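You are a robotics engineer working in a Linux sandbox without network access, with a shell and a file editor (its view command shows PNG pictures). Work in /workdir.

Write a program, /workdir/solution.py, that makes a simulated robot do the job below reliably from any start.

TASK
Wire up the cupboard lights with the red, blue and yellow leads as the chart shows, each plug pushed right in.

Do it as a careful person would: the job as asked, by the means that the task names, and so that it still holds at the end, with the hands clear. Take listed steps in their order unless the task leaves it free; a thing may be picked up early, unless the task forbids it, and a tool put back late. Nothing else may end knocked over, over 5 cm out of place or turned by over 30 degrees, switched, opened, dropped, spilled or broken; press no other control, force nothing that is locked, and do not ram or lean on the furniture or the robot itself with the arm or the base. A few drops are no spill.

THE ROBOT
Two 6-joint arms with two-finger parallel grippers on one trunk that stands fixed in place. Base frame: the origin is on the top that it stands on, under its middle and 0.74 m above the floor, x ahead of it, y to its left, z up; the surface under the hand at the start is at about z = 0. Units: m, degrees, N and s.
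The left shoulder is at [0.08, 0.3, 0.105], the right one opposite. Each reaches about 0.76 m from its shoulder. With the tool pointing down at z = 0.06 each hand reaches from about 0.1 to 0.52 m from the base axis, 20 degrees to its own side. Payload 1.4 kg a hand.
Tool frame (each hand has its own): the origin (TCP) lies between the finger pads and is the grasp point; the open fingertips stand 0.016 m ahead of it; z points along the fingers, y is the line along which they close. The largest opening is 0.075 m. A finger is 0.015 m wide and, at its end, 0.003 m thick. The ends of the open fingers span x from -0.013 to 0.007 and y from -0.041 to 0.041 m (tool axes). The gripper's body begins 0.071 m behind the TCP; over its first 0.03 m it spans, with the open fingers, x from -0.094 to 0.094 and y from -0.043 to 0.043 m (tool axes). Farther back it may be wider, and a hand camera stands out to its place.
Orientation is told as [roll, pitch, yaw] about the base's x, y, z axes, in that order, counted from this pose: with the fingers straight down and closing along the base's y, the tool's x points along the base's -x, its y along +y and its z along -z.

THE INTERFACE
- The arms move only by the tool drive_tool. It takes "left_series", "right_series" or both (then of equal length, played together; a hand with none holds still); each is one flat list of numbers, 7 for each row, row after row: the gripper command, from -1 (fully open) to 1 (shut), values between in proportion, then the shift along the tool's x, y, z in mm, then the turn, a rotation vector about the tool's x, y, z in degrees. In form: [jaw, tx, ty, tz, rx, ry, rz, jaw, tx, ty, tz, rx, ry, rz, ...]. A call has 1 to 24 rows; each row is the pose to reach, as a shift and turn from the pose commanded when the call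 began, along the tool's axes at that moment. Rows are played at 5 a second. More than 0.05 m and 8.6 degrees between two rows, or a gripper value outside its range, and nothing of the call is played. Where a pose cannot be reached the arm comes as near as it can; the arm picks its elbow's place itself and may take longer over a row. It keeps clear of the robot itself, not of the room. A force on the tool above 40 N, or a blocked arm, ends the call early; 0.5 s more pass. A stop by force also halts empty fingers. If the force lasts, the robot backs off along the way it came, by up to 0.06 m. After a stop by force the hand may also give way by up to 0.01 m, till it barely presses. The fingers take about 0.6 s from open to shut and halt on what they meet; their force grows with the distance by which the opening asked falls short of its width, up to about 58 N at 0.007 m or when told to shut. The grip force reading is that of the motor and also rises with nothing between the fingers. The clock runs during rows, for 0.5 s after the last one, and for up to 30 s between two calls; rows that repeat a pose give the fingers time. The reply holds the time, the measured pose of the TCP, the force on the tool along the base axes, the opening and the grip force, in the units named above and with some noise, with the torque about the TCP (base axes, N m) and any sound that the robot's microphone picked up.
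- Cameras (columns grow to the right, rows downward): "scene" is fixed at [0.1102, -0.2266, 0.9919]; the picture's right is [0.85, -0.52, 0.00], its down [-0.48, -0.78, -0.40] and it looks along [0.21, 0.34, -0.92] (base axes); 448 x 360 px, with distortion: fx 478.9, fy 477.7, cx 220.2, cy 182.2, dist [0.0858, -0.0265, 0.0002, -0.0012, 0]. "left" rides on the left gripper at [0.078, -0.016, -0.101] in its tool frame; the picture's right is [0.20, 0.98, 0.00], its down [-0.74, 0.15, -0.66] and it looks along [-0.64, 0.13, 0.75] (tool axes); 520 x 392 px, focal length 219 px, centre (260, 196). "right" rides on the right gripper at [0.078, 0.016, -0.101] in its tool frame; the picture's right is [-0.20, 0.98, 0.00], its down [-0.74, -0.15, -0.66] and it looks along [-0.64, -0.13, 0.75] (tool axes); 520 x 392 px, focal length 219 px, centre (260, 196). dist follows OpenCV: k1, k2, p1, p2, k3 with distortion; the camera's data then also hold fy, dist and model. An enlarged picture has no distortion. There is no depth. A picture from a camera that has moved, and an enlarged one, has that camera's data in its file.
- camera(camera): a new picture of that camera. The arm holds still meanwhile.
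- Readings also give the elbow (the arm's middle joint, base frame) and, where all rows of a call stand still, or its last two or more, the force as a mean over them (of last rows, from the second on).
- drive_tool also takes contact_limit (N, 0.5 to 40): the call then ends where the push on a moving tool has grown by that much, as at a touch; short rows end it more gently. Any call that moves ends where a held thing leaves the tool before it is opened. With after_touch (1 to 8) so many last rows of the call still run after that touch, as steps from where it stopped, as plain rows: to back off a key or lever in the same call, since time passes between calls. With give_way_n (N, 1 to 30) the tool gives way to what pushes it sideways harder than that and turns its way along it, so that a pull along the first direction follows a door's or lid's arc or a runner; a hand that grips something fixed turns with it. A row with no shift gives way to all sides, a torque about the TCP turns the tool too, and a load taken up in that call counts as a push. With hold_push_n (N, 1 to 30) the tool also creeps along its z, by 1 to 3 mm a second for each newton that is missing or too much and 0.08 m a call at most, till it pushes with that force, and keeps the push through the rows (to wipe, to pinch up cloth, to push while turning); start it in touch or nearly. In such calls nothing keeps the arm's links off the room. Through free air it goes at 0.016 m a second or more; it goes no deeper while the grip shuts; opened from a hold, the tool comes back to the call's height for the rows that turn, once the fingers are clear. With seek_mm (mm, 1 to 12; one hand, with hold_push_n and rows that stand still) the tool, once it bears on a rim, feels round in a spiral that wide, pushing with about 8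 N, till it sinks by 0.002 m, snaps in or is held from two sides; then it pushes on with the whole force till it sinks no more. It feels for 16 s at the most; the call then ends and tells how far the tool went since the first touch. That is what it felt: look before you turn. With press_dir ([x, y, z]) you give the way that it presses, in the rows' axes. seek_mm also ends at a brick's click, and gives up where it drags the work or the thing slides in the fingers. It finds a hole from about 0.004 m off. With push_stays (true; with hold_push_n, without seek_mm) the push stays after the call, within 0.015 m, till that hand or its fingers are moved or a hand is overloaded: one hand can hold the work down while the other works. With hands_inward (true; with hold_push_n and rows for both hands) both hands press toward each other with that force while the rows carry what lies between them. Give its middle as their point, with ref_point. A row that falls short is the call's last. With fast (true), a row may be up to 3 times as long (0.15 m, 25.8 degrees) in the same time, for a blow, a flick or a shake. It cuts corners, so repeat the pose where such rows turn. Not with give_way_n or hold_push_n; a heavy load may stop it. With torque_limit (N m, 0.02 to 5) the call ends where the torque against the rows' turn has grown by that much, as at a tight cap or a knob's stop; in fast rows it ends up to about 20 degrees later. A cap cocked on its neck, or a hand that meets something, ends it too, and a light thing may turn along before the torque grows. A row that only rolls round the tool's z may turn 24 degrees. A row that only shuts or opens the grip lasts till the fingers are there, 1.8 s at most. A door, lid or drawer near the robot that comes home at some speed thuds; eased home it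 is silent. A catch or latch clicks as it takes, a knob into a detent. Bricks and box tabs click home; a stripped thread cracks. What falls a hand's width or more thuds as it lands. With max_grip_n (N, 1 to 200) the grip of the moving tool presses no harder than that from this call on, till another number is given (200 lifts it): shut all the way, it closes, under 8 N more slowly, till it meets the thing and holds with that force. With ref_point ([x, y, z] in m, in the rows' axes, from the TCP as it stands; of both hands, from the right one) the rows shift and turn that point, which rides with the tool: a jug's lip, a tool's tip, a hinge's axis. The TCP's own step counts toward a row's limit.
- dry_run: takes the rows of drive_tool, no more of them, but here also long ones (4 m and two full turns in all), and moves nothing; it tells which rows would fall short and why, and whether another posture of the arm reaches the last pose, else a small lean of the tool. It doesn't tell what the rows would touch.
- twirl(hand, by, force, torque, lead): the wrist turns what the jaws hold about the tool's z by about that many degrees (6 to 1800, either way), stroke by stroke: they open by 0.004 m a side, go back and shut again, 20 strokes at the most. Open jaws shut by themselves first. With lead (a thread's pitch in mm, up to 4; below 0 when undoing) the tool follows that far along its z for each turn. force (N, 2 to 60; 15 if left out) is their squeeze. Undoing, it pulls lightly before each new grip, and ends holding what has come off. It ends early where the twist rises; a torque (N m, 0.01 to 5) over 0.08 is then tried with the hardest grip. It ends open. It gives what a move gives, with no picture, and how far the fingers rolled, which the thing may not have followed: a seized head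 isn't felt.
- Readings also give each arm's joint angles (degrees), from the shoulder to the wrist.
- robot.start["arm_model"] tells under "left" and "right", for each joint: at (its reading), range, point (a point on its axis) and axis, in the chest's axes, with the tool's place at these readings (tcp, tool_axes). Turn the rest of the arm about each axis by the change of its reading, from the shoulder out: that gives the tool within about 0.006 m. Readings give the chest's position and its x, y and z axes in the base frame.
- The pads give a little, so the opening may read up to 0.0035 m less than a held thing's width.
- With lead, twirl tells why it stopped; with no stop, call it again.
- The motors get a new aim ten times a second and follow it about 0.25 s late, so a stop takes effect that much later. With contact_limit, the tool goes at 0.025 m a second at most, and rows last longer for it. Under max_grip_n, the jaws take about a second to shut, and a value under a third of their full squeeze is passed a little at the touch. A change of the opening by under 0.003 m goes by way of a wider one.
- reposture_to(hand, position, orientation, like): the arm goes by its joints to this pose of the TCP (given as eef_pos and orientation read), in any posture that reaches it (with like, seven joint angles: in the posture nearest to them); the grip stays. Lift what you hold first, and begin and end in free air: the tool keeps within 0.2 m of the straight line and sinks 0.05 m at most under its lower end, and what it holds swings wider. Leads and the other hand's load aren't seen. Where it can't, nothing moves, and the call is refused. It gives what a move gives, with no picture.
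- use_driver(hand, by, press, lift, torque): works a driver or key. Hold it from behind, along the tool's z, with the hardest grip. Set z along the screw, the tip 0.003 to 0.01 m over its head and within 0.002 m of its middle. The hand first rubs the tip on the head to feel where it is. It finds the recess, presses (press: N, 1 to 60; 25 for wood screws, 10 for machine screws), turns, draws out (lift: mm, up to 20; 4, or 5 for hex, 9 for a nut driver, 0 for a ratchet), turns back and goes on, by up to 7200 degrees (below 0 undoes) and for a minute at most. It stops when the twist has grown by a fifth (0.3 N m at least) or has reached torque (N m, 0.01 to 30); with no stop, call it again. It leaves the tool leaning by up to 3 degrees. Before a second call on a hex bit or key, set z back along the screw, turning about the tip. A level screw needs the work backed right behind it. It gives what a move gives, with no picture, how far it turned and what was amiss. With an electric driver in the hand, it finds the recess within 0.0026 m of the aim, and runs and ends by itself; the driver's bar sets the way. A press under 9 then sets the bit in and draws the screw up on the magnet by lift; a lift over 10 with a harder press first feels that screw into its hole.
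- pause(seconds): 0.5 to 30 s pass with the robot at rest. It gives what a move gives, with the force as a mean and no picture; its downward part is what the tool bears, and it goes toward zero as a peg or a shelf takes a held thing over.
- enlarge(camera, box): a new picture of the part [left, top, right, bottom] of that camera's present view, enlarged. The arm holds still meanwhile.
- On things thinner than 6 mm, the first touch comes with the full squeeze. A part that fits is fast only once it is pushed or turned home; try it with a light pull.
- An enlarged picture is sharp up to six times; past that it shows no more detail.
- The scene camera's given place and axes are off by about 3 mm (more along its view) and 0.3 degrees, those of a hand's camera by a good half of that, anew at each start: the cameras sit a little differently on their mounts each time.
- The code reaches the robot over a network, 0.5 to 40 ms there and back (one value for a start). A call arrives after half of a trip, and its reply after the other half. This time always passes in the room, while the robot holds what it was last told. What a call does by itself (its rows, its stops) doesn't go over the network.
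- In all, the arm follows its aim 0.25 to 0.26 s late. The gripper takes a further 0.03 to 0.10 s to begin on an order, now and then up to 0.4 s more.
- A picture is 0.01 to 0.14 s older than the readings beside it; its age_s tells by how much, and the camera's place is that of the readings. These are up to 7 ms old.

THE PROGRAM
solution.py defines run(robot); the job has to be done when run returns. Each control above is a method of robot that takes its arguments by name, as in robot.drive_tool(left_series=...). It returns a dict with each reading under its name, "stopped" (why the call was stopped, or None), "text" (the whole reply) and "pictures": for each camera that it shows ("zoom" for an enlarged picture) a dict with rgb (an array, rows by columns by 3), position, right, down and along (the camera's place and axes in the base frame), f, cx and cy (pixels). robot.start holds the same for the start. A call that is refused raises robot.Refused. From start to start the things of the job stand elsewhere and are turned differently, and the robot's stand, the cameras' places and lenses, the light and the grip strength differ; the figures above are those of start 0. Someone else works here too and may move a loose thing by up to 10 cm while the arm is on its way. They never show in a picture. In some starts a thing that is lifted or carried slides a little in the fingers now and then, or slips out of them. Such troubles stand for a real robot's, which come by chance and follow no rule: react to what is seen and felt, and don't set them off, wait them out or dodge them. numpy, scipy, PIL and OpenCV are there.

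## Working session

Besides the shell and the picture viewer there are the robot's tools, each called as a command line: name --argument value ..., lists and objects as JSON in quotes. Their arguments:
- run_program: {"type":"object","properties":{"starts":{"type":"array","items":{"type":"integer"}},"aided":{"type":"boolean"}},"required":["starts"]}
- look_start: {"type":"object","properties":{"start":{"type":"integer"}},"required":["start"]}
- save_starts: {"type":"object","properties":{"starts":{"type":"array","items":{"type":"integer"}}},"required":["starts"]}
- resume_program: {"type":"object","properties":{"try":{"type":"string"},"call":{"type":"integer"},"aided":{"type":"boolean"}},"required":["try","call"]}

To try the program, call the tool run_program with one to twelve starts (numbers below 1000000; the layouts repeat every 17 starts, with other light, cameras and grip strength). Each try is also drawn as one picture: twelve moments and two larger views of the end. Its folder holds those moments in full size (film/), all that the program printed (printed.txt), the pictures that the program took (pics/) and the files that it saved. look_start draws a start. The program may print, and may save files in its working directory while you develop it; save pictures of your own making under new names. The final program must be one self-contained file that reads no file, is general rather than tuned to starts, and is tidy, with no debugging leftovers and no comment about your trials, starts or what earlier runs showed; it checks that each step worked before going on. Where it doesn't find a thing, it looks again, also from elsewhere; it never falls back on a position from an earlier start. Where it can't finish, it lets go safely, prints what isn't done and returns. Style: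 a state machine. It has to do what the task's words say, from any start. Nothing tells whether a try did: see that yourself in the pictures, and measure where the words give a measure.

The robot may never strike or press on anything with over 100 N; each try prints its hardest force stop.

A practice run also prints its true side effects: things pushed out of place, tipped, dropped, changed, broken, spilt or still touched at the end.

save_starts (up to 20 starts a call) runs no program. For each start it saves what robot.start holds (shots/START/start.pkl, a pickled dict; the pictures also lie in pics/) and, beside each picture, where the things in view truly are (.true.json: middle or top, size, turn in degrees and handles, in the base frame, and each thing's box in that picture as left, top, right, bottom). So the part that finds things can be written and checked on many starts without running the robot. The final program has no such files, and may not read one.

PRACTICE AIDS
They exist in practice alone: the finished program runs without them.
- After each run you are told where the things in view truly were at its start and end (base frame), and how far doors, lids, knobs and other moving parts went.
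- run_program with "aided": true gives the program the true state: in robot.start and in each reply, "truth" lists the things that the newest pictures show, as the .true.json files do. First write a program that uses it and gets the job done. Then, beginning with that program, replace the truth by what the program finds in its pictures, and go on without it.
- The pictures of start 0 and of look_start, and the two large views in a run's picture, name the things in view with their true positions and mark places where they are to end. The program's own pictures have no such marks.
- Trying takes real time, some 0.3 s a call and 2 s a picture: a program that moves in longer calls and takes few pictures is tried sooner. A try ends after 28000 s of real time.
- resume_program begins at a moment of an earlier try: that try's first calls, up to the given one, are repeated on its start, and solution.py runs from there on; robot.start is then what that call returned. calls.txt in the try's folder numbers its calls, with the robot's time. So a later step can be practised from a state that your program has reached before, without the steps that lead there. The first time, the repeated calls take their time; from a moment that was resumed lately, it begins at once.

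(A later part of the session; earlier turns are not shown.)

```bash
cd /workdir && cat mk.sh dev/logger.py dev/tr.sh dev/pv.py dev/lib.py dev/tplan.py dev/mkS.py; ls /tmp/S.pkl; ls dev
```

```text
#!/bin/sh
cd /workdir; cat src/[a-y]_*.py "$@" dev/logger.py > solution.py; python3 -c "import ast;ast.parse(open('solution.py').read())"


import pickle as _pickle, traceback as _tb
np.set_printoptions(precision=1, suppress=True, linewidth=220)
LOG, NOTES, TRACE = [], [], []
def _t(*a): TRACE.append(' '.join(str(x) for x in (len(LOG) - 1, *a)))
def _pp(p): return '%s h%.0f' % (p.p / MM, p.heading / DEG) if p is not None else None
class _Logged:
    def __init__(s, robot):
        s._r = robot; s.start = robot.start; s.Refused = robot.Refused; LOG.append(('start', {}, robot.start))
    def __getattr__(s, name):
        f = getattr(s._r, name)
        def call(**k):
            try: o = f(**k)
            except s.Refused as e: _t('REFUSED', name, e); LOG.append((name, k, dict(refused=str(e)))); raise
            LOG.append((name, k, dict(o, pictures={n: {a: b for a, b in p.items() if a != 'rgb'} for n, p in o.get('pictures', {}).items()})))
            if name == 'dry_run' and 'short' in o['text']: _t('    dry', o['text'][:130])
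            return o
        return call
def _wrap(owner, name, after):
    f = getattr(owner, name) if owner else globals()[name]
    def g(*a, **k):
        try: r = f(*a, **k)
        except Hindered: after('HINDERED', *a); raise
        after(r, *a); return r
    setattr(owner, name, g) if owner else globals().__setitem__(name, g)
def _tool(a):
    p = a.pose; return '%s %s %s' % (a.hand[0], (p @ FINGERTIP) / MM, Rotation.from_matrix(p.R @ np.diag([-1., 1, -1])).as_euler('xyz', degrees=True))
JOB = []
def _tip(a):
    e = JOB[0].errand if JOB else None
    if e and e.held and e.arm is a and not e.spot:
        p = a.pose @ e.held; return 'tip %s %s' % ((p @ TIP - socket_place(e.socket)) / MM, turn_vector(p.R) / DEG)
    return ''
def _drove(r, a, *_):
    _t('    drive', _tool(a), 'F', a.force, 'lag', (a.aim - a.joints) / DEG, 'gap %.1f' % (a.gap / MM), a.reply.get('heard', ''), a.reply['stopped'] or '', 'SHORT ' + a.reply['text'][:200] if 'out of reach' in a.reply['text'] else '')
def _viewed(v, a, *_):
    NOTES.append(dict(call=len(LOG) - 1, hand=a.hand, pose=(v.pose.p, v.pose.R), base=(a.calibration.base.p, a.calibration.base.R)))
    _t('    view', v.marks, _tool(a), _tip(a))
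def _located(r, v, c, exp, *_):
    NOTES[-1].update(plug=(r[0].p, r[0].R), colour=c); s = exp.step_to(r[0])
    _t('    locate', _pp(r[0]), 'share %.2f' % r[1], 'step', s[:3] / MM, s[3:] / DEG)
def _followed(r, v, c, p):
    if r: NOTES[-1].update(plug=(r.p, r.R), colour=c)
    _t('    follow', _pp(r))
def _planned(e, P, c):
    B = P.bench; NOTES.append(dict(call=len(LOG) - 1, seated=dict(B.seated), errand=e and dict(spot=e.spot and (e.spot.p, e.spot.R), src=(e.pinch or e.plug).p)))
    _t('    plugs', {k: [_pp(p) for p in v] for k, v in B.plugs.items()})
    _t('  ERRAND', e and '%s %s %s plug %s open %.0f pitch %.0f pinch %s yaw %.0f tail %.0f spot %s' % (e.colour, e.socket, e.arm.hand, _pp(e.plug), e.opening / MM, e.pitch / DEG, _pp(e.pinch), e.yaw / DEG, e.tail / MM, _pp(e.spot)))
_wrap(Arm, 'drive', _drove); _wrap(Arm, 'view', _viewed); _wrap(None, 'locate_plug', _located)
_wrap(None, 'follow_plug', _followed); _wrap(None, 'follow_lead', lambda r, *a: _t('    lead', _pp(r))); _wrap(Planner, 'next_errand', _planned)
_wrap(Job, '__init__', lambda r, j, *a: JOB.append(j))
for _s in State:
    if _s is not State.DONE: _wrap(Job, _s.name.lower(), lambda r, j, n=_s.name: _t('STATE', n, '->', getattr(r, 'name', r)))
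_run = run
def run(robot):
    try: _run(_Logged(robot))
    except Exception: print(_tb.format_exc())
    finally:
        _pickle.dump(LOG, open('log.pkl', 'wb')); _pickle.dump(NOTES, open('notes.pkl', 'wb')); open('trace.txt', 'w').write('\n'.join(TRACE) + '\n')
#!/bin/sh
# tr.sh run from to
awk -v a=$2 -v b=$3 '$1>=a && $1<=b' /workdir/runs/$1/trace.txt | cut -c1-${4:-190}
# pv.py run scale cols calls... : pictures of a run, upright, with the fitted plug drawn
exec(open('/workdir/dev/lib.py').read())
R=Run(sys.argv[1]); k,cols=float(sys.argv[2]),int(sys.argv[3]); ims=[]
for c in map(int,sys.argv[4:]):
    c=max(x for x in R.N if x<=c); v=R.view(c); im=cv2.resize(v.rgb.astype(np.uint8),(int(520*k),int(392*k)),interpolation=cv2.INTER_CUBIC); kk=im.shape[1]/v.size[0]
    if 'plug' in R.N[c]: draw_plug(im,v,Pose(*R.N[c]['plug']),kk)
    ims.append(label(im,c))
tile(ims,cols)
import glob,pickle,sys,time,json
exec(''.join(open(f).read() for f in sorted(glob.glob('/workdir/src/[a-y]_*.py'))),globals())
np.set_printoptions(precision=2,suppress=True,linewidth=200)
def misses_of(v,c,p,side=0):
    pl,o,n=plug_outline(v,p,side); sc=v.f/v.depth(p.p)*MM
    m,met=edge_misses(v,c,o,n,max(.7*sc,2),max(.4*sc,2)); return o,m/sc,met
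def crop_plug(v,c,p,text='',side=0,size=400,half=26):
    sc=v.f/v.depth(p.p)*MM; px=v.project(p@(-X*.017)); K=size/(2*half*sc); h=size/2
    im=cv2.warpAffine(v.rgb.astype(np.uint8),np.array([[K,0,h-K*(px[0]-.5)],[0,K,h-K*(px[1]-.5)]]),(size,size),flags=cv2.INTER_CUBIC)
    o,m,met=misses_of(v,c,p,side)
    for q,k in zip(o,met): cv2.circle(im,tuple(np.round(((q-px)*K+h)*16).astype(int)),10,(0,255,0) if k else (255,0,255),-1,cv2.LINE_AA,4)
    cv2.drawMarker(im,tuple(np.round((v.project(p@(X*PIN_LENGTH))-px)*K+h).astype(int)),(0,255,255),cv2.MARKER_CROSS,6)
    return label(im,text)
def draw_plug(im,view,plug,k=1,col=(0,255,0)):
    pl,o,n=plug_outline(view,plug)
    for p in o[::2]: cv2.circle(im,tuple(np.round((p*k-.5)*16).astype(int)),8,col,-1,cv2.LINE_AA,4)
    p=view.project(plug@(X*PIN_LENGTH)); cv2.drawMarker(im,tuple(np.round(p*k-.5).astype(int)),(0,255,255),cv2.MARKER_CROSS,6)
def tile(ims,cols,out='v/a.png'):
    ims=list(ims)
    while len(ims)%cols: ims.append(ims[0]*0)
    cv2.imwrite(out,np.vstack([np.hstack(ims[i:i+cols]) for i in range(0,len(ims),cols)])[...,::-1])
def label(im,t):
    im=np.ascontiguousarray(im[::-1,::-1]); cv2.putText(im,str(t),(4,16),0,.55,(0,255,0),1); return im
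class Run:
    def __init__(s,run):
        s.d='/workdir/runs/'+run; s.log=pickle.load(open(s.d+'/log.pkl','rb')); s.notes=pickle.load(open(s.d+'/notes.pkl','rb'))
        s.N={n['call']:n for n in s.notes if 'pose' in n}
        files=sorted((f for f in glob.glob(s.d+'/pics/*.png') if not f.split('/')[-1].startswith('000')),key=lambda f:int(f.split('/')[-1].split('_')[0]))
        s.file=dict(zip([i for i,(n,k,o) in enumerate(s.log) if n in('camera','enlarge')],files))
    def picture(s,c):
        return dict(list(s.log[c][2]['pictures'].values())[0],rgb=np.ascontiguousarray(cv2.imread(s.file[c])[...,::-1]))
    def view(s,c): return View(s.picture(c),Pose(*s.N[c]['pose']))
    def truth(s,c,what='plug'):
        base=Pose(*s.N[c]['base']); return [(t['name'],np.round(base@np.array(t['centre'])/MM),t.get('tilt')) for t in s.log[c][2].get('truth',[]) if what in t['name']]
exec(open('/workdir/dev/lib.py').read()); exec(open('/workdir/dev/drawb.py').read())
S=pickle.load(open('/tmp/S.pkl','rb')); ims=[]
for s in sorted(S):
    d=S[s]; st=pickle.load(open('shots/%d/start.pkl'%(s-17),'rb'))
    class Rb:
        start=st; n=0
        @staticmethod
        def dry_run(**k): Rb.n+=1; return dict(text='')
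    cal=Calibration(Pose(*d['base'])); arms=[Arm(Rb,h,cal) for h in HANDS]
    vs=[View(d['views'][i][2],Pose(*d['views'][i][3])) for i in (0,3,6,9)]
    B=Bench(vs,{}); im,f=draw_bench(B,vs,.6,s-17); t0=time.time(); tries=Counter(); out=[]
    for step in range(12):
        col=next((c for c in LEADS if any(n not in B.seated for n in LEADS[c])),None)
        if not col: break
        e=Planner(arms,B,tries).next_errand(col)
        if not e: out.append('NONE '+col); break
        if e.spot:
            tries[e.socket,'shift']+=1
            src=e.pinch.p if e.pinch else e.plug@MIDDLE
            out.append('%s%s%s%d%s>(%d,%d,%d)'%(e.colour[0],e.arm.hand[0].upper(),'pinch%d/%d/'%(e.tail/MM,e.yaw/DEG) if e.pinch else '',e.opening/MM,'U' if e.pitch>0 else '',*((e.spot@MIDDLE)[:2]/MM),e.spot.heading/DEG))
            cv2.line(im,f(src),f(e.spot@MIDDLE),(255,128,255),1); cv2.arrowedLine(im,f(e.spot@(-X*.025)),f(e.spot@TIP),(255,0,255),2)
            B.plugs[e.colour]=[p for p in B.plugs[e.colour] if p is not e.plug]+[e.spot]
        else:
            out.append('%s%s%d'%(e.colour[0],e.arm.hand[0].upper(),e.opening/MM)); B.plugs[e.colour]=[p for p in B.plugs[e.colour] if p is not e.plug]; B.seated[e.socket]=e.colour
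        if e.plug: B.strands[e.colour]=[x for x in (q[norm(q-e.plug.p)>.06] for q in B.strands[e.colour]) if len(x)>8]
    print(s-17,' '.join(out),'%.1fs'%(time.time()-t0),Rb.n); ims.append(im)
tile(ims,4)
exec(open('/workdir/dev/lib.py').read())
S={}
for d in sorted(glob.glob('runs/009_*')+glob.glob('runs/010_*')):
    s=int(d.split('start')[1]); log=pickle.load(open(d+'/log.pkl','rb')); notes=pickle.load(open(d+'/notes.pkl','rb'))
    base=Pose(*notes[-1]['base']); vs=[]; tr={}
    for n in notes[:-1]:
        name,k,o=log[n['call']]; pic=list(o['pictures'].values())[0]
        vs.append((k['camera'],name,{a:pic[a] for a in('rgb','f','cx','cy')},n['pose']))
        for t in o.get('truth',[]):
            if t['name'].endswith('plug'): tr[tuple(t['centre'])]=(t['name'].split()[0],base@np.array(t['centre']),t['yaw'])
    S[s]=dict(views=vs,truth=list(tr.values()),base=(base.p,base.R))
pickle.dump(S,open('/tmp/S.pkl','wb'))
print([v[2]['rgb'].shape for v in S[17]['views']][:3])
/tmp/S.pkl
ba0.py
ba1.py
base.py
cam.py
drawb.py
e1.py
e2.py
e3.py
fing.py
fk1.py
grid.py
kin.py
lib.py
logger.py
mkS.py
mv.py
plugcal.py
plugdims.py
plugview.py
pv.py
stiff.py
tplan.py
tq.py
tr.sh
track.py
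x1.py
x2.py
x3.py
x4.py
x5.py
x6.py
xlib.py
```

```bash
cd /workdir && cat runs/013_start6/trace.txt | cut -c1-260 | head -120
```

```text
0     view 10 l [ 28.8 228.7  97.1] [-0.1  1.5 -1.4] 
0     view 6 r [  26.9 -360.3  104.7] [-1.3  0.   0.1] 
0 STATE FIND_BOARD -> SURVEY
1     drive l [-106.6  158.   146.5] [-0.4 -8.6  0.2] F [ 1.8 -1.2  2.1] lag [-0.3 -0.   0.3  0.5  0.6 -0.2] gap 75.1   
2     view 11 l [-105.2  156.2  145.7] [ 0.  -8.5  0.2] 
3     drive r [-105.1 -159.2  146.5] [ 0.5 -7.9  0.3] F [ 0.1 -0.6 -1.7] lag [ 0.2 -0.7 -0.8  0.4  1.   0.9] gap 75.1   
4     view 11 r [-105.  -158.6  146.8] [ 0.1 -8.   0.5] 
4 STATE SURVEY -> PLAN
5     drive r [ -82.9 -247.9  146.2] [ -0.  -10.1  -0.5] F [4.3 1.8 1.8] lag [ 0.3 -0.9  0.9 -0.9 -0.6 -0.3] gap 75.1   
5 EXP s 42 [-52.4 176.9   0. ] h9 from face 35
6     drive l [-51.5 177.3  88.4] [ 0.2 -0.   9.3] F [-3.3 -1.1 -1.1] lag [-0.3  0.5 -1.  -0.3 -0.7  0.3] gap 20.9   
7     drive l [-52.1 177.4  38.9] [0.2 0.1 9.1] F [ 0.6 -1.   2.6] lag [-0.3  0.6  0.7 -0.5 -0.6 -0.5] gap 20.9   
8     view 6 l [-51.5 177.5  39.4] [ 0.2 -0.1  9. ] 
8     lead [-52.5 177.2   0. ] h9
9     drive l [-53.2 178.1   8.6] [0.2 0.1 9. ] F [-0.4 -0.3  1.7] lag [-0.3  0.7  0.5 -0.4 -0.7 -0.4] gap 20.9   
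10     view 5 l [-52.6 178.1   8.5] [ 0.2 -0.1  8.8] 
10     lead [-52.5 177.4   0. ] h9
11     drive l [-53.2 177.6  -1.5] [0.1 0.  8.8] F [-1.3 -1.1  3. ] lag [-0.3  1.   0.5 -0.5 -0.7 -0.2] gap 20.9   
12     drive l [-53.1 177.1  -1.5] [-0.1  0.   8.8] F [ 0.3 -0.9  3.2] lag [-0.3  1.   0.5 -0.5 -0.5 -0.1] gap 4.6   
13     drive l [-51.6 177.3  15.2] [-0.  -0.2  9.1] F [-0.6  0.1 -1.8] lag [-0.3 -1.  -0.9  0.6  0.5  0.4] gap 4.6   
14     view 3 l [-51.3 177.3  15.1] [-0.  -0.2  9. ] 
14 EXP h 15 gap 4.6 [(array([30., -3., 23.]), 91), (array([ -57., -213.,    7.]), 90)]
15     drive l [-53.7 178.3  34.4] [-0.  -0.1  9.1] F [-1.1 -0.7 -2.6] lag [-0.1 -0.6 -1.5  0.8  0.5  0.6] gap 4.6   
16     view 3 l [-53.7 178.   34.2] [-0.1 -0.1  9.1] 
16 EXP h 35 gap 4.6 [(array([27., -1., 42.]), 91), (array([ -57., -212.,    7.]), 90)]
17     drive l [-53.2 176.8  59.3] [-0.1 -0.1  9.1] F [-1.4  0.5 -2.9] lag [ 0.1 -0.7 -1.4  0.9  0.5  0.4] gap 4.6   
18     view 3 l [-52.7 177.5  59.2] [-0.  -0.2  9.3] 
18 EXP h 60 gap 4.6 [(array([28., -2., 67.]), 91), (array([ -56., -212.,    7.]), 90)]
19     drive l [-51.8 177.4 100.2] [ 0.1 -0.2  9.1] F [-0.4  0.2 -3.3] lag [ 0.1 -1.  -0.9  0.6  0.4 -0.6] gap 4.6   
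20     view 4 l [-52.  177.4 100. ] [-0.  -0.1  9.4] 
20 EXP h 100 gap 4.6 [(array([ 29.,  -2., 108.]), 91), (array([ -56., -211.,    9.]), 90)]
21     drive l [-51.3 177.2  49.3] [-0.  -0.   8.9] F [0.9 1.3 3. ] lag [ 0.1  0.6  0.7 -0.4  0.4 -0.4] gap 4.6   
22     view 4 l [-50.8 177.5  49.2] [-0.  -0.1  8.9] 
22 EXP h 50 gap 4.6 [(array([30., -2., 58.]), 91), (array([ -52., -208.,    7.]), 90)]
23     drive l [-51.8 177.5   3.2] [0.1 0.1 8.8] F [-0.1  0.6  1.3] lag [ 0.1  0.6  1.  -0.8  0.4 -0.1] gap 4.6   
24     view 3 l [-51.  177.7   3.6] [ 0.  -0.   8.8] 
24 EXP h 3 gap 4.6 [(array([29., -2., 12.]), 90), (array([ -52., -209.,    7.]), 90)]
25     drive l [-51.2 177.7   3.4] [ 0.  -0.   8.7] F [-0.7 -0.1  2.6] lag [ 0.2  0.6  1.  -0.7  0.4 -0.1] gap 15.7   
26     drive l [-49.8 176.9  83.8] [-0.  -0.1  8.7] F [-1.   0.7 -2.7] lag [ 0.1 -1.2 -0.5  0.5  0.4 -0.2] gap 15.7   
27     drive l [-103.5  159.3  147.3] [-0.3 -8.6  0. ] F [-0.8 -0.3 -3.5] lag [ 0.4 -0.6 -0.6  0.5  0.6  0.5] gap 75.1   
28     view 10 l [-104.2  159.7  146.2] [-0.2 -8.4  0. ] 
29     drive r [-105.5 -158.3  145.2] [ 0.1 -7.8  0.3] F [-3.2 -2.7 -3.8] lag [ 0.   0.7 -0.6  0.3  0.7  0.5] gap 75.1   
30     view 11 r [-105.5 -158.4  145.3] [ 0.1 -7.9  0.2] 
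30 STATE SURVEY -> PLAN
31     drive r [ -83.5 -247.3  146.6] [ -0.1 -10.   -0.3] F [3.6 1.4 2.2] lag [ 0.1 -0.9  1.  -1.1 -0.6 -0.5] gap 75.1   
31 EXP s 60 [-70.1 177.2   0. ] h23 from face 55
32     drive l [-69.5 177.   89. ] [ 0.2 -0.3 23. ] F [-0.9  0.   1.7] lag [-0.5  0.8  0.4 -0.3 -0.8  0.1] gap 20.9   
33     drive l [-69.7 177.2  39.1] [ 0.2 -0.  23. ] F [-0.6 -0.9  2.2] lag [-0.4  0.7  0.6 -0.5 -0.6 -0.6] gap 20.9   
34     view 5 l [-70.4 177.4  39.9] [ 0.3 -0.  23.1] 
34     lead [-70.2 177.5   0. ] h23
35     drive l [-69.8 178.5   7.9] [ 0.2 -0.1 23.2] F [-1.6 -1.7  3.2] lag [-0.2  0.7  0.5 -0.3 -0.7 -0.6] gap 20.9   
36     view 2 l [-69.6 178.5   8.1] [ 0.2 -0.2 23.1] 
36     lead [-70.2 177.3   0. ] h23
37     drive l [-70.9 178.2  -1.3] [ 0.3  0.1 22.9] F [-0. -0.  5.] lag [-0.1  0.9  0.7 -0.8 -0.9 -0.6] gap 20.9   
38     drive l [-70.3 177.6  -1.6] [-0.1 -0.  22.7] F [0.3 0.9 4.8] lag [-0.1  0.9  0.6 -0.5 -0.7 -0.4] gap 1.7   
39     drive l [-69.2 177.2  16.2] [-0.3 -0.3 23.2] F [ 0.6 -0.2 -3.5] lag [ 0.  -0.6 -1.   0.6 -0.5  0.3] gap 1.7   
40     view 3 l [-69.1 177.8  16.1] [-0.3 -0.4 23.1] 
40 EXP h 15 gap 1.7 [(array([47., -5., 20.]), 83), (array([ -84., -197.,    7.]), 90)]
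41     drive l [-70.6 176.9  36.1] [-0.1 -0.  22.8] F [ 0.1  0.1 -1.9] lag [ 0.2 -0.7 -0.9  0.3 -0.5  0.4] gap 1.7   
42     view 4 l [-69.9 177.8  35.3] [-0.2 -0.1 23. ] 
42 EXP h 35 gap 1.7 [(array([45., -4., 39.]), 82), (array([ -84., -197.,    7.]), 90)]
43     drive l [-71.8 177.7  61.2] [-0.1  0.  22.9] F [-0.2  0.5 -3.6] lag [ 0.4 -0.5 -1.2  0.5 -0.4  0.5] gap 1.7   
44     view 3 l [-71.6 177.9  61.2] [-0.1 -0.  23. ] 
44 EXP h 60 gap 1.7 [(array([44., -3., 64.]), 82), (array([ -83., -195.,    7.]), 90)]
45     drive l [-70.2 176.8 101. ] [-0.1 -0.  22.9] F [ 0.7  0.6 -2.4] lag [ 0.3 -0.9 -0.8  0.4 -0.4  0.4] gap 1.7   
46     view 4 l [-70.7 176.9 101.1] [-0.1  0.1 23. ] 
46 EXP h 100 gap 1.7 [(array([ 44.,  -3., 104.]), 82), (array([ -79., -183.,    7.]), 86)]
47     drive l [-70.3 176.1  49.4] [ 0.1  0.2 22.8] F [-0.5  0.6  2.6] lag [ 0.1  0.6  0.8 -0.8 -0.3  0.2] gap 1.7   
48     view 4 l [-70.  176.5  49.4] [-0.   0.2 22.8] 
48 EXP h 50 gap 1.7 [(array([45., -4., 53.]), 81), (array([ -82., -181.,    7.]), 90)]
49     drive l [-72.1 176.6   1.8] [ 0.   0.3 22.8] F [0.4 1.  2.3] lag [ 0.   0.8  0.3 -0.5 -0.2  0.3] gap 1.7   
50     view 2 l [-71.5 176.7   2. ] [-0.   0.2 22.8] 
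50 EXP h 3 gap 1.7 [(array([43., -6.,  8.]), 86), (array([ -82., -182.,    7.]), 90)]
51     drive l [-71.3 176.3   1.8] [-0.   0.1 23.1] F [0.3 1.6 2. ] lag [-0.   0.8  0.3 -0.4 -0.2 -0.1] gap 15.7   
52     drive l [-74.2 177.1  83.4] [-0.2  0.  23.1] F [-0.1 -0.1 -1.8] lag [ 0.1 -0.1 -1.4  0.4 -0.2  0.1] gap 15.7   
53     drive l [-104.6  159.   147.2] [-0.2 -8.4 -0. ] F [ 0.1  1.7 -3.2] lag [ 0.3 -0.6 -0.7  0.3  0.5 -0.5] gap 75.1   
54     view 11 l [-105.1  158.8  146.5] [-0.1 -8.3  0.1] 
55     drive r [-105.7 -159.4  145.4] [ 0.1 -7.8  0.4] F [-3.5 -3.1 -3.9] lag [ 0.1  0.8 -0.8  0.2  0.7  0.7] gap 75.1   
56     view 11 r [-105.6 -159.3  145.4] [ 0.1 -7.8  0.3] 
56 STATE SURVEY -> PLAN
57     drive r [ -84.2 -246.6  144.6] [-0.3 -9.9 -0.2] F [3.7 2.1 1.8] lag [-0.1 -0.9  0.6 -0.8 -0.7 -0.6] gap 75.1   
57 EXP s 90 [-99.5 167.8   0. ] h38 from face 83
58     drive l [-99.6 168.2  89.2] [ 0.1  0.2 37.6] F [ 0.5 -1.2  2.3] lag [-0.3  0.6  0.5 -0.6 -0.5  0.5] gap 21.2   
59     drive l [-100.   169.2   36.6] [ 0.2  0.3 37.8] F [-0.1 -0.8  1.9] lag [ 0.1  0.4  0.2 -0.1 -0.4  0.7] gap 21.2   
60     view 3 l [-99.7 169.5  36.4] [ 0.3  0.2 37.8] 
60     lead [-99.  167.2   0. ] h38
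61     drive l [-98.9 167.7   8.5] [ 0.3  0.2 37.6] F [0.9 1.4 1.4] lag [ 0.3  0.3  0.7 -0.5 -0.5  0.7] gap 21.2   
62     view 2 l [-97.8 169.    8.4] [ 0.3  0.  38. ] 
62     lead [-99.  167.3   0. ] h38
63     drive l [-100.5  167.    -1.3] [ 0.3  0.1 37.9] F [0.2 1.6 5. ] lag [ 0.1  0.9  0.6 -0.8 -0.7  0.3] gap 20.9   
64     drive l [-99.4 166.8  -1.3] [ 0. -0. 38.] F [-0.6 -0.8  1.2] lag [0. 0. 0. 0. 0. 0.] gap 2.9  stopped in row 2 (left hand): the held thing left the tool; the commanded pose is now the measured one 
64 EXP hindered
65     drive l [-97.3 164.7  -1. ] [-0.6  0.  38. ] F [1.  1.1 0.4] lag [-0.1 -0.1  0.2  0.4  0.4 -0.1] gap 15.9   
66     drive l [-98.3 165.   80. ] [-0.8 -0.1 37.9] F [-0.9  1.5 -1.4] lag [ 0.  -0.5 -1.1  0.4  0.4  0. ] gap 15.9   
67     drive l [-104.9  158.9  145.6] [-0.3 -8.1 -0.1] F [ 0.5  1.1 -2.6] lag [ 0.3 -0.7 -0.9  0.5  0.6 -0.5] gap 75.1   
68     view 11 l [-105.4  158.5  145. ] [-0.2 -7.9  0. ] 
69     drive r [-104.6 -160.5  142.6] [-0.9 -7.1 -0.2] F [-4.2 -3.9 -3.8] lag [ 0.3 -0.2 -0.2 -0.4  0.4  0.2] gap 75.1   
70     view 11 r [-104.7 -160.2  142.7] [-0.9 -7.2 -0.3] 
70 STATE SURVEY -> PLAN
71     drive r [ -86.  -248.9  145.7] [-1.1 -9.7 -0.6] F [3.2 2.4 2.8] lag [-0.4 -0.9  0.9 -1.6 -1.4 -1.3] gap 75.1   
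71 EXP s 130 [-124.5  140.     0. ] h60 from face 117
72     drive l [-122.7  140.4   91.4] [-0.3 -0.3 59.6] F [ 3.3 -1.2  1.9] lag [-0.3 -1.   1.  -0.7 -0.7  0.5] gap 20.6   
73     drive l [-123.9  140.3   38.4] [ 0.6 -0.1 59.8] F [-0.  -0.1  1.3] lag [-0.4  0.   0.9 -0.7 -0.7  0.4] gap 20.6   
74     view 7 l [-123.9  142.    38.2] [ 0.6 -0.2 59.7] 
74     lead [-124.2  139.8    0. ] h60
75     drive l [-124.4  140.1   10. ] [ 0.5 -0.1 59.9] F [0.7 1.  1.8] lag [ 0.2  0.5  0.9 -1.  -0.7  0.3] gap 20.6   
76     view 6 l [-124.   140.9    9.8] [ 0.4 -0.1 60.2] 
76     lead [-124.3  139.9    0. ] h60
77     drive l [-125.5  139.6   -1. ] [ 0.5 -0.  59.8] F [0.2 0.4 4.7] lag [-0.   0.7  0.9 -1.1 -0.8 -0.7] gap 20.6   
78     drive l [-122.8  138.7   -1.1] [-0.1 -0.  59.7] F [1.9 0.4 5. ] lag [ 0.2  0.6  1.  -0.5 -0.7 -0.6] gap 2.9   
79     drive l [-124.9  139.5   16.1] [-0.4  0.1 59.9] F [ 0.6 -1.3 -1.9] lag [-0.2 -0.3 -1.2  0.5 -0.5 -0.6] gap 2.9   
80     view 7 l [-124.8  139.3   15.4] [-0.5  0.1 59.6] 
80 EXP h 15 gap 2.9 [(array([ 90., -58.,   9.]), 82), (array([-113., -124.,    7.]), 90)]
81     drive l [-123.8  139.4   36.9] [ 0.   0.  59.4] F [-0.  -0.8 -2. ] lag [-0.3 -1.1 -0.5  0.2  0.5 -0.3] gap 2.9   
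82     view 7 l [-124.1  139.1   36.7] [ 0.   0.2 59.5] 
82 EXP h 35 gap 2.9 [(array([ 88., -56.,  12.]), 68), (array([-111., -123.,    7.]), 88)]
83     drive l [-122.8  139.    61.4] [-0.4 -0.  59.8] F [ 0.5 -1.3 -2.1] lag [-0.3 -0.9 -0.8  0.6  0.6  0.4] gap 2.9   
84     view 11 l [-123.4  139.2   61.2] [-0.4  0.  59.7] 
84 EXP h 60 gap 2.9 [(array([ 80., -50.,  16.]), 51), (array([-109., -117.,    9.]), 77)]
85     drive l [-124.8  139.8  101.4] [-0.4  0.1 59.8] F [ 0.   1.1 -3.8] lag [-0.2 -0.5 -1.1  0.4  0.8  0.5] gap 2.9   
```

```bash
cd /workdir && cat dev/drawb.py && time python3 dev/tplan.py
```

```text
def draw_bench(B,views,k=1.0,text=''):
    xs=np.arange(70,-300,-1/k)*MM; ys=np.arange(330,-330,-1/k)*MM
    P=np.stack(np.broadcast_arrays(xs[:,None],ys[None],.003),-1); out=np.zeros(P.shape,np.float32); best=np.zeros(P.shape[:2])
    for v in views:
        px=v.project(P); res=v.shows(px)/(abs(P[...,1]-v.pose.p[1])+.2)*(v.pose.p[0]+1); m=res>best; best[m]=res[m]; out[m]=v.sample(v.rgb,px)[m]
    im=np.clip(out*1.2,0,255).astype(np.uint8)
    f=lambda p:(int(round((330-p[1]/MM)*k)),int(round((70-p[0]/MM)*k)))
    for c in TINTS:
        for s in B.strands[c]:
            for p in s[::2]: cv2.circle(im,f(p),0,(255,255,255),-1)
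        for p in B.plugs[c]: cv2.arrowedLine(im,f(p@(-X*.025)),f(p@(X*.012)),(0,255,0),1,tipLength=.25)
        for e in B.ends(c):
            if e.plug is None or e.strand is None: cv2.circle(im,f(e.place),8,(255,0,255) if e.plug is None else (0,255,255),1)
    cv2.putText(im,str(text),(4,im.shape[0]-6),0,.5,(0,255,0),1)
    return im,f
0 bR32>(-53,-160,22) rRpinch63/0/21>(-155,-28,0) rL32 rR32 bR32 bR32 yR32 yL32 0.8s 37
1 bR32>(-61,-116,0) rL32 rR32 bR32 bR32 yL32 NONE yellow 0.2s 28
2 bR32>(-61,-144,0) rL32 rR32 bR32 bR32 yRpinch81/20/21>(-75,-236,0) yL32 yR32 0.2s 15
3 bR32>(-45,-116,0) bR32>(-45,-160,0) rL32 rR32 bR32 bR32 yR32 yL21 0.2s 31
4 bR32>(-61,-144,0) rL32 rR32 yR32>(-61,-236,0) bRpinch63/20/21>(-75,-196,0) bR32 bR32 yR32 NONE yellow 0.3s 18
5 bR32>(-45,-116,0) bL32>(-165,-60,0) rL32 rR24 bR32 bR32 yR32 yL32 3.3s 19
6 bR32>(-61,-144,0) rL32 rR32 bR32 bR32 yRpinch123/-20/21>(-75,-236,0) yL32 yR32 0.2s 15
7 bR32>(-85,-120,0) rL32 rR24 bR32 bR32 yLpinch63/0/21>(-75,236,0) yR32 yL32 0.3s 48
8 bR32>(-45,-140,0) rR32U>(-61,-44,0) rL32 rR32 yR32>(-61,-236,0) bR32 bR32 yLpinch56/0/21>(-75,232,0) yL32 yR32 0.4s 28
9 bRpinch63/0/21>(-179,-164,0) rR32 rL32 bR32 bR32 yL32 NONE yellow 0.4s 26
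10 bR32>(-69,-156,0) rL32 rR32 bR32 bR32 yRpinch93/0/21>(-147,-236,0) yL32 yR32 0.3s 31
11 bR32>(-61,-144,0) rRpinch69/0/21>(-139,-28,0) rLpinch81/-20/21>(-75,88,0) rL32 rR32 bR32 bR24 yRpinch93/0/21>(-123,-236,0) yL32 yR32 0.4s 48
12 bR32>(-61,-144,0) rL32 rR32 yR32>(-61,-236,0) bR32 bR32 yLpinch69/0/21>(-75,236,0) yR32 yL32 0.3s 19
13 bR32>(-61,-144,0) rL32 rR32 yR32>(-61,-236,0) bR32 bR32 yLpinch105/20/21>(-75,224,0) yL32 yR32 0.3s 25
14 bR32>(-61,-144,0) rL32 rR32 bR32 bR32 yRpinch116/20/21>(-74,-235,-22) yL32 yR32 0.2s 17
15 bR32>(-61,-144,0) rR32U>(-61,-80,0) rL32 rR32 bR32 bR32 yRpinch123/-20/21>(-75,-236,0) yL32 yR32 0.3s 18
16 bR32>(-45,-132,0) rL32 rR32 bR32 bR32 yL32 yR32 0.2s 24
real	0m20.847s
user	0m20.638s
sys	0m0.285s
```

View /workdir/v/a.png

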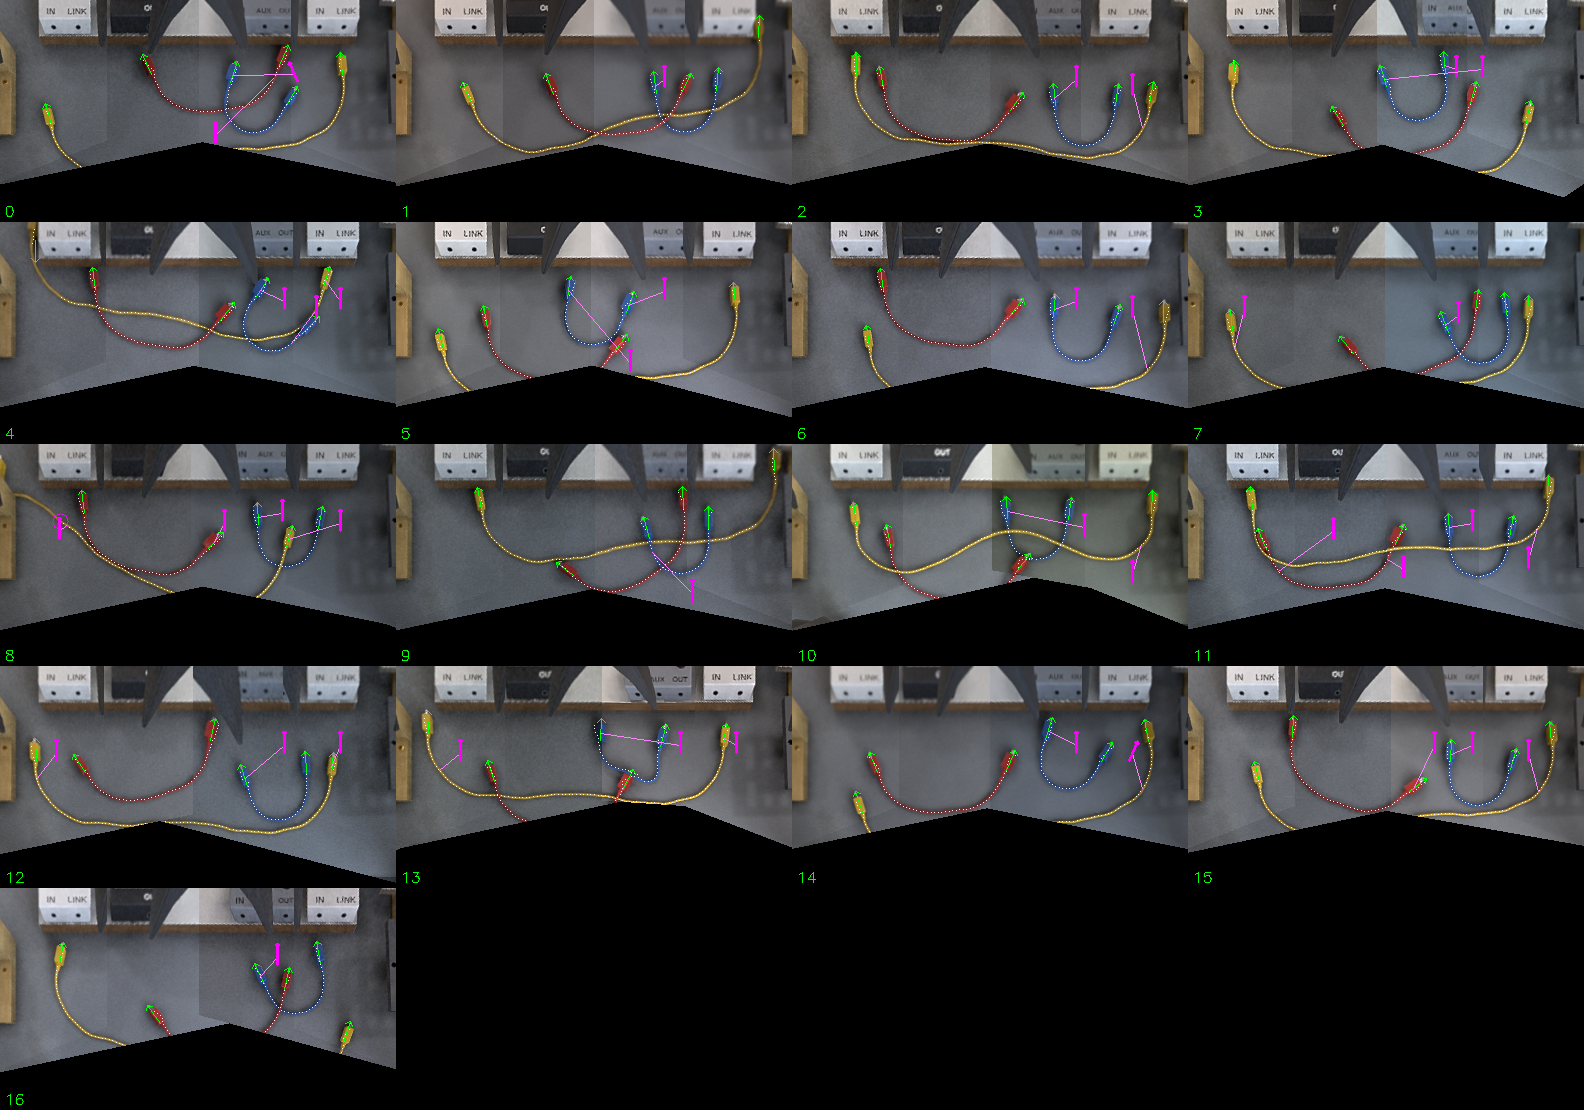

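```bash
cd /workdir && for r in 012_start16 012_start14; do echo == $r; grep -E "ERRAND|plugs" runs/$r/trace.txt | sed 's/  */ /g' | cut -c1-250 | head -30; done
```

```text
== 012_start16
17 plugs {'red': ['[ -74.2 -149.3 6.5] h-12', '[-134.2 77.7 6.5] h36'], 'blue': ['[-65.9 -99.2 6.5] h24', '[ -30.5 -199. 6.5] h10'], 'yellow': ['[-32.4 227.5 6.5] h-10', '[-162.6 -249.7 6.5] h-19']}
17 ERRAND blue switch OUT right plug [-65.9 -99.2 6.5] h24 open 32 pitch -15 pinch None yaw 0 tail 0 spot [ -32.5 -136. 6.5] h0
45 plugs {'red': ['[ -71.2 -159.6 6.5] h-11', '[-134.3 77.2 6.5] h43'], 'blue': ['[ -38. -138.6 6.5] h-3', '[ -30.9 -198.5 6.5] h14'], 'yellow': ['[-32.7 227.5 6.5] h-11', '[-162.6 -250.1 6.5] h-19']}
45 ERRAND red driver OUT left plug [-134.3 77.2 6.5] h43 open 32 pitch -15 pinch None yaw 0 tail 0 spot None
102 plugs {'red': ['[-52. 81.3 6.5] h2', '[ -87.8 -154.2 6.5] h-53'], 'blue': ['[ -40.6 -133. 6.5] h-7', '[ -30.9 -199.2 6.5] h12'], 'yellow': ['[-32.5 227.5 6.5] h-11', '[-162.7 -250. 6.6] h-19']}
102 ERRAND red switch IN right plug [ -87.8 -154.2 6.5] h-53 open 21 pitch -15 pinch [-118.3 -114.2 0. ] h-48 yaw 0 tail 63 spot [-62.5 -80. 6.5] h0
120 plugs {'red': ['[-51.1 82.2 6.5] h4', '[-63.9 -87.7 6.5] h-1'], 'blue': ['[ -40.6 -132. 6.5] h-4', '[ -30.8 -198.9 6.5] h12'], 'yellow': ['[-32.6 227.6 6.5] h-11', '[-162.7 -249.9 6.6] h-19']}
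120 ERRAND red driver OUT left plug [-51.1 82.2 6.5] h4 open 32 pitch -15 pinch None yaw 0 tail 0 spot None
171 plugs {'red': ['[-63.8 -97.3 6.5] h-23'], 'blue': ['[ -40.5 -132.3 6.5] h-5', '[ -31.1 -198.9 6.5] h12'], 'yellow': ['[-32.4 227.5 6.5] h-11', '[-162.5 -249.9 6.6] h-19']}
171 ERRAND red switch IN right plug [-63.8 -97.3 6.5] h-23 open 32 pitch -15 pinch None yaw 0 tail 0 spot None
194 plugs {'red': ['[-59.8 -92.5 6.5] h-22'], 'blue': ['[ -40.5 -132.2 6.5] h-5', '[ -30.8 -198.9 6.5] h12'], 'yellow': ['[-32.3 227.6 6.5] h-10', '[-162.4 -250.1 6.6] h-19']}
194 ERRAND red switch IN right plug [-59.8 -92.5 6.5] h-22 open 32 pitch -15 pinch None yaw 0 tail 0 spot None
246 plugs {'red': [], 'blue': ['[ -40.7 -132.1 6.5] h-5', '[ -30.9 -198.8 6.5] h13'], 'yellow': ['[-32.3 227.4 6.5] h-11', '[-162.6 -250. 6.5] h-19']}
246 ERRAND blue light B IN right plug [ -30.9 -198.8 6.5] h13 open 32 pitch -15 pinch None yaw 0 tail 0 spot None
261 plugs {'red': [], 'blue': ['[ -40.5 -131.9 6.5] h-4', '[ -31.2 -198.4 6.5] h13'], 'yellow': ['[-32.6 227.6 6.5] h-11', '[-162.9 -250.1 6.6] h-19']}
261 ERRAND blue light B IN right plug [ -31.2 -198.4 6.5] h13 open 32 pitch -15 pinch None yaw 0 tail 0 spot None
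314 plugs {'red': [], 'blue': ['[ -24.4 -114. 6.5] h4'], 'yellow': ['[-32.4 227.6 6.5] h-11', '[-162.8 -249.9 6.6] h-19']}
314 ERRAND blue switch OUT right plug [ -24.4 -114. 6.5] h4 open 28 pitch -15 pinch None yaw 0 tail 0 spot None
368 plugs {'red': [], 'blue': [], 'yellow': ['[-32.6 227.7 6.5] h-11', '[-162.7 -249.9 6.5] h-19']}
368 ERRAND yellow light A IN left plug [-32.6 227.7 6.5] h-11 open 32 pitch -15 pinch None yaw 0 tail 0 spot None
421 plugs {'red': [], 'blue': [], 'yellow': ['[-162.5 -249.8 6.6] h-19']}
421 ERRAND yellow light B LINK right plug [-162.5 -249.8 6.6] h-19 open 32 pitch -15 pinch None yaw 0 tail 0 spot None
== 012_start14
7 plugs {'red': ['[-80.1 -36.3 6.5] h-25', '[-83.8 197.8 6.5] h22'], 'blue': ['[-27.1 -99.3 6.5] h-16', '[ -66.9 -198.1 6.5] h-31'], 'yellow': ['[ -30.4 -259.1 6.5] h12', '[-149.5 221.7 6.5] h18']}
7 ERRAND blue switch OUT right plug [-27.1 -99.3 6.5] h-16 open 32 pitch -15 pinch None yaw 0 tail 0 spot [ -48.5 -144. 6.5] h0
34 plugs {'red': ['[-80.3 -36.6 6.5] h-26', '[-83.9 197.7 6.5] h23'], 'blue': ['[ -50.9 -148.8 6.5] h-4', '[ -52.5 -212.9 6.5] h12'], 'yellow': ['[-149.7 221.5 6.4] h18', '[ -30.4 -259.5 6.5] h11']}
34 ERRAND red driver OUT left plug [-83.9 197.7 6.5] h23 open 32 pitch -15 pinch None yaw 0 tail 0 spot None
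87 plugs {'red': ['[-81.6 -31.4 6.5] h9'], 'blue': ['[ -50.9 -148.8 6.5] h-5', '[ -52.5 -213.1 6.5] h12'], 'yellow': ['[ -30.2 -259.5 6.5] h10', '[-150. 221.5 6.5] h18']}
87 ERRAND red switch IN right plug [-81.6 -31.4 6.5] h9 open 32 pitch -15 pinch None yaw 0 tail 0 spot None
141 plugs {'red': [], 'blue': ['[ -50.8 -148.8 6.5] h-4', '[ -52.4 -212.9 6.5] h13'], 'yellow': ['[-149.8 221.7 6.5] h18', '[ -30.4 -259.5 6.5] h11']}
141 ERRAND blue switch OUT right plug [ -50.8 -148.8 6.5] h-4 open 32 pitch -15 pinch None yaw 0 tail 0 spot None
204 plugs {'red': [], 'blue': ['[ -29.7 -244. 6.5] h-18'], 'yellow': ['[-150.1 221.6 6.5] h19', '[ -30.3 -258.4 6.5] h13']}
204 ERRAND blue light B IN right plug [ -29.7 -244. 6.5] h-18 open 21 pitch -15 pinch [ -78.1 -228.1 0. ] h-27 yaw 0 tail 69 spot [-110.5 -156. 6.5] h0
229 plugs {'red': [], 'blue': ['[ -29.9 -248.4 6.5] h-20'], 'yellow': ['[-149.9 221.5 6.5] h18', '[ -30.2 -260.3 6.5] h9']}
229 ERRAND blue light B IN right plug [ -29.9 -248.4 6.5] h-20 open 21 pitch -15 pinch [ -82.6 -226.7 0. ] h-32 yaw 0 tail 72 spot [-110.5 -156. 6.5] h0
254 plugs {'red': [], 'blue': ['[ -29.4 -247.9 6.5] h-20'], 'yellow': ['[-149.8 221.7 6.4] h19', '[ -30.5 -259.2 6.5] h11']}
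254 ERRAND blue light B IN right plug [ -29.4 -247.9 6.5] h-20 open 21 pitch -15 pinch [ -89.3 -221.2 0. ] h-41 yaw 0 tail 81 spot [-110.5 -156. 6.5] h0
285 plugs {'red': [], 'blue': ['[-105.4 -152.6 6.5] h121', '[ -80.4 -220.9 6.5] h-77'], 'yellow': ['[-149.9 221.6 6.5] h18', '[ -30.5 -259.3 6.5] h11']}
285 ERRAND blue light B IN right plug [-105.4 -152.6 6.5] h121 open 24 pitch 8 pinch None yaw 0 tail 0 spot [ -32.5 -192. 6.5] h0
313 plugs {'red': [], 'blue': ['[ -46.9 -197.9 6.5] h-14'], 'yellow': ['[-149.8 221.8 6.4] h19', '[ -30.5 -259.5 6.5] h11']}
313 ERRAND blue light B IN right plug [ -46.9 -197.9 6.5] h-14 open 21 pitch -15 pinch None yaw 0 tail 0 spot None
336 plugs {'red': [], 'blue': ['[ -48.7 -197.5 6.5] h-16'], 'yellow': ['[-149.9 221.6 6.4] h19', '[ -30.2 -259.1 6.5] h11']}
336 ERRAND blue light B IN right plug [ -48.7 -197.5 6.5] h-16 open 24 pitch 8 pinch None yaw 0 tail 0 spot [ -48.5 -200. 6.5] h0
362 plugs {'red': [], 'blue': ['[ -49.6 -200.8 6.5] h-16', '[-119.6 -182.7 6.5] h168'], 'yellow': ['[-150. 221.5 6.5] h19', '[ -30.5 -259.3 6.5] h11']}
362 ERRAND blue light B IN right plug [ -49.6 -200.8 6.5] h-16 open 21 pitch 8 pinch None yaw 0 tail 0 spot [ -40.5 -200. 6.5] h0
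381 plugs {'red': [], 'blue': ['[ -48. -199.5 6.5] h-13', '[-118.8 -184.6 6.5] h170'], 'yellow': ['[-149.9 221.7 6.5] h19', '[ -30.2 -259.4 6.5] h11']}
381 ERRAND None
397 plugs {'red': [], 'blue': ['[ -48.2 -197.9 6.6] h-11', '[-123.6 -184.7 6.5] h171'], 'yellow': ['[-150.2 220.7 6.4] h18', '[ -30.5 -259.7 6.5] h11']}
397 ERRAND None
608 plugs {'red': [], 'blue': ['[ -47.8 -198. 6.5] h-11', '[-120.4 -177.6 6.5] h161'], 'yellow': ['[-149.8 221.7 6.5] h19', '[ -30.5 -259. 6.5] h11']}
608 ERRAND None
```

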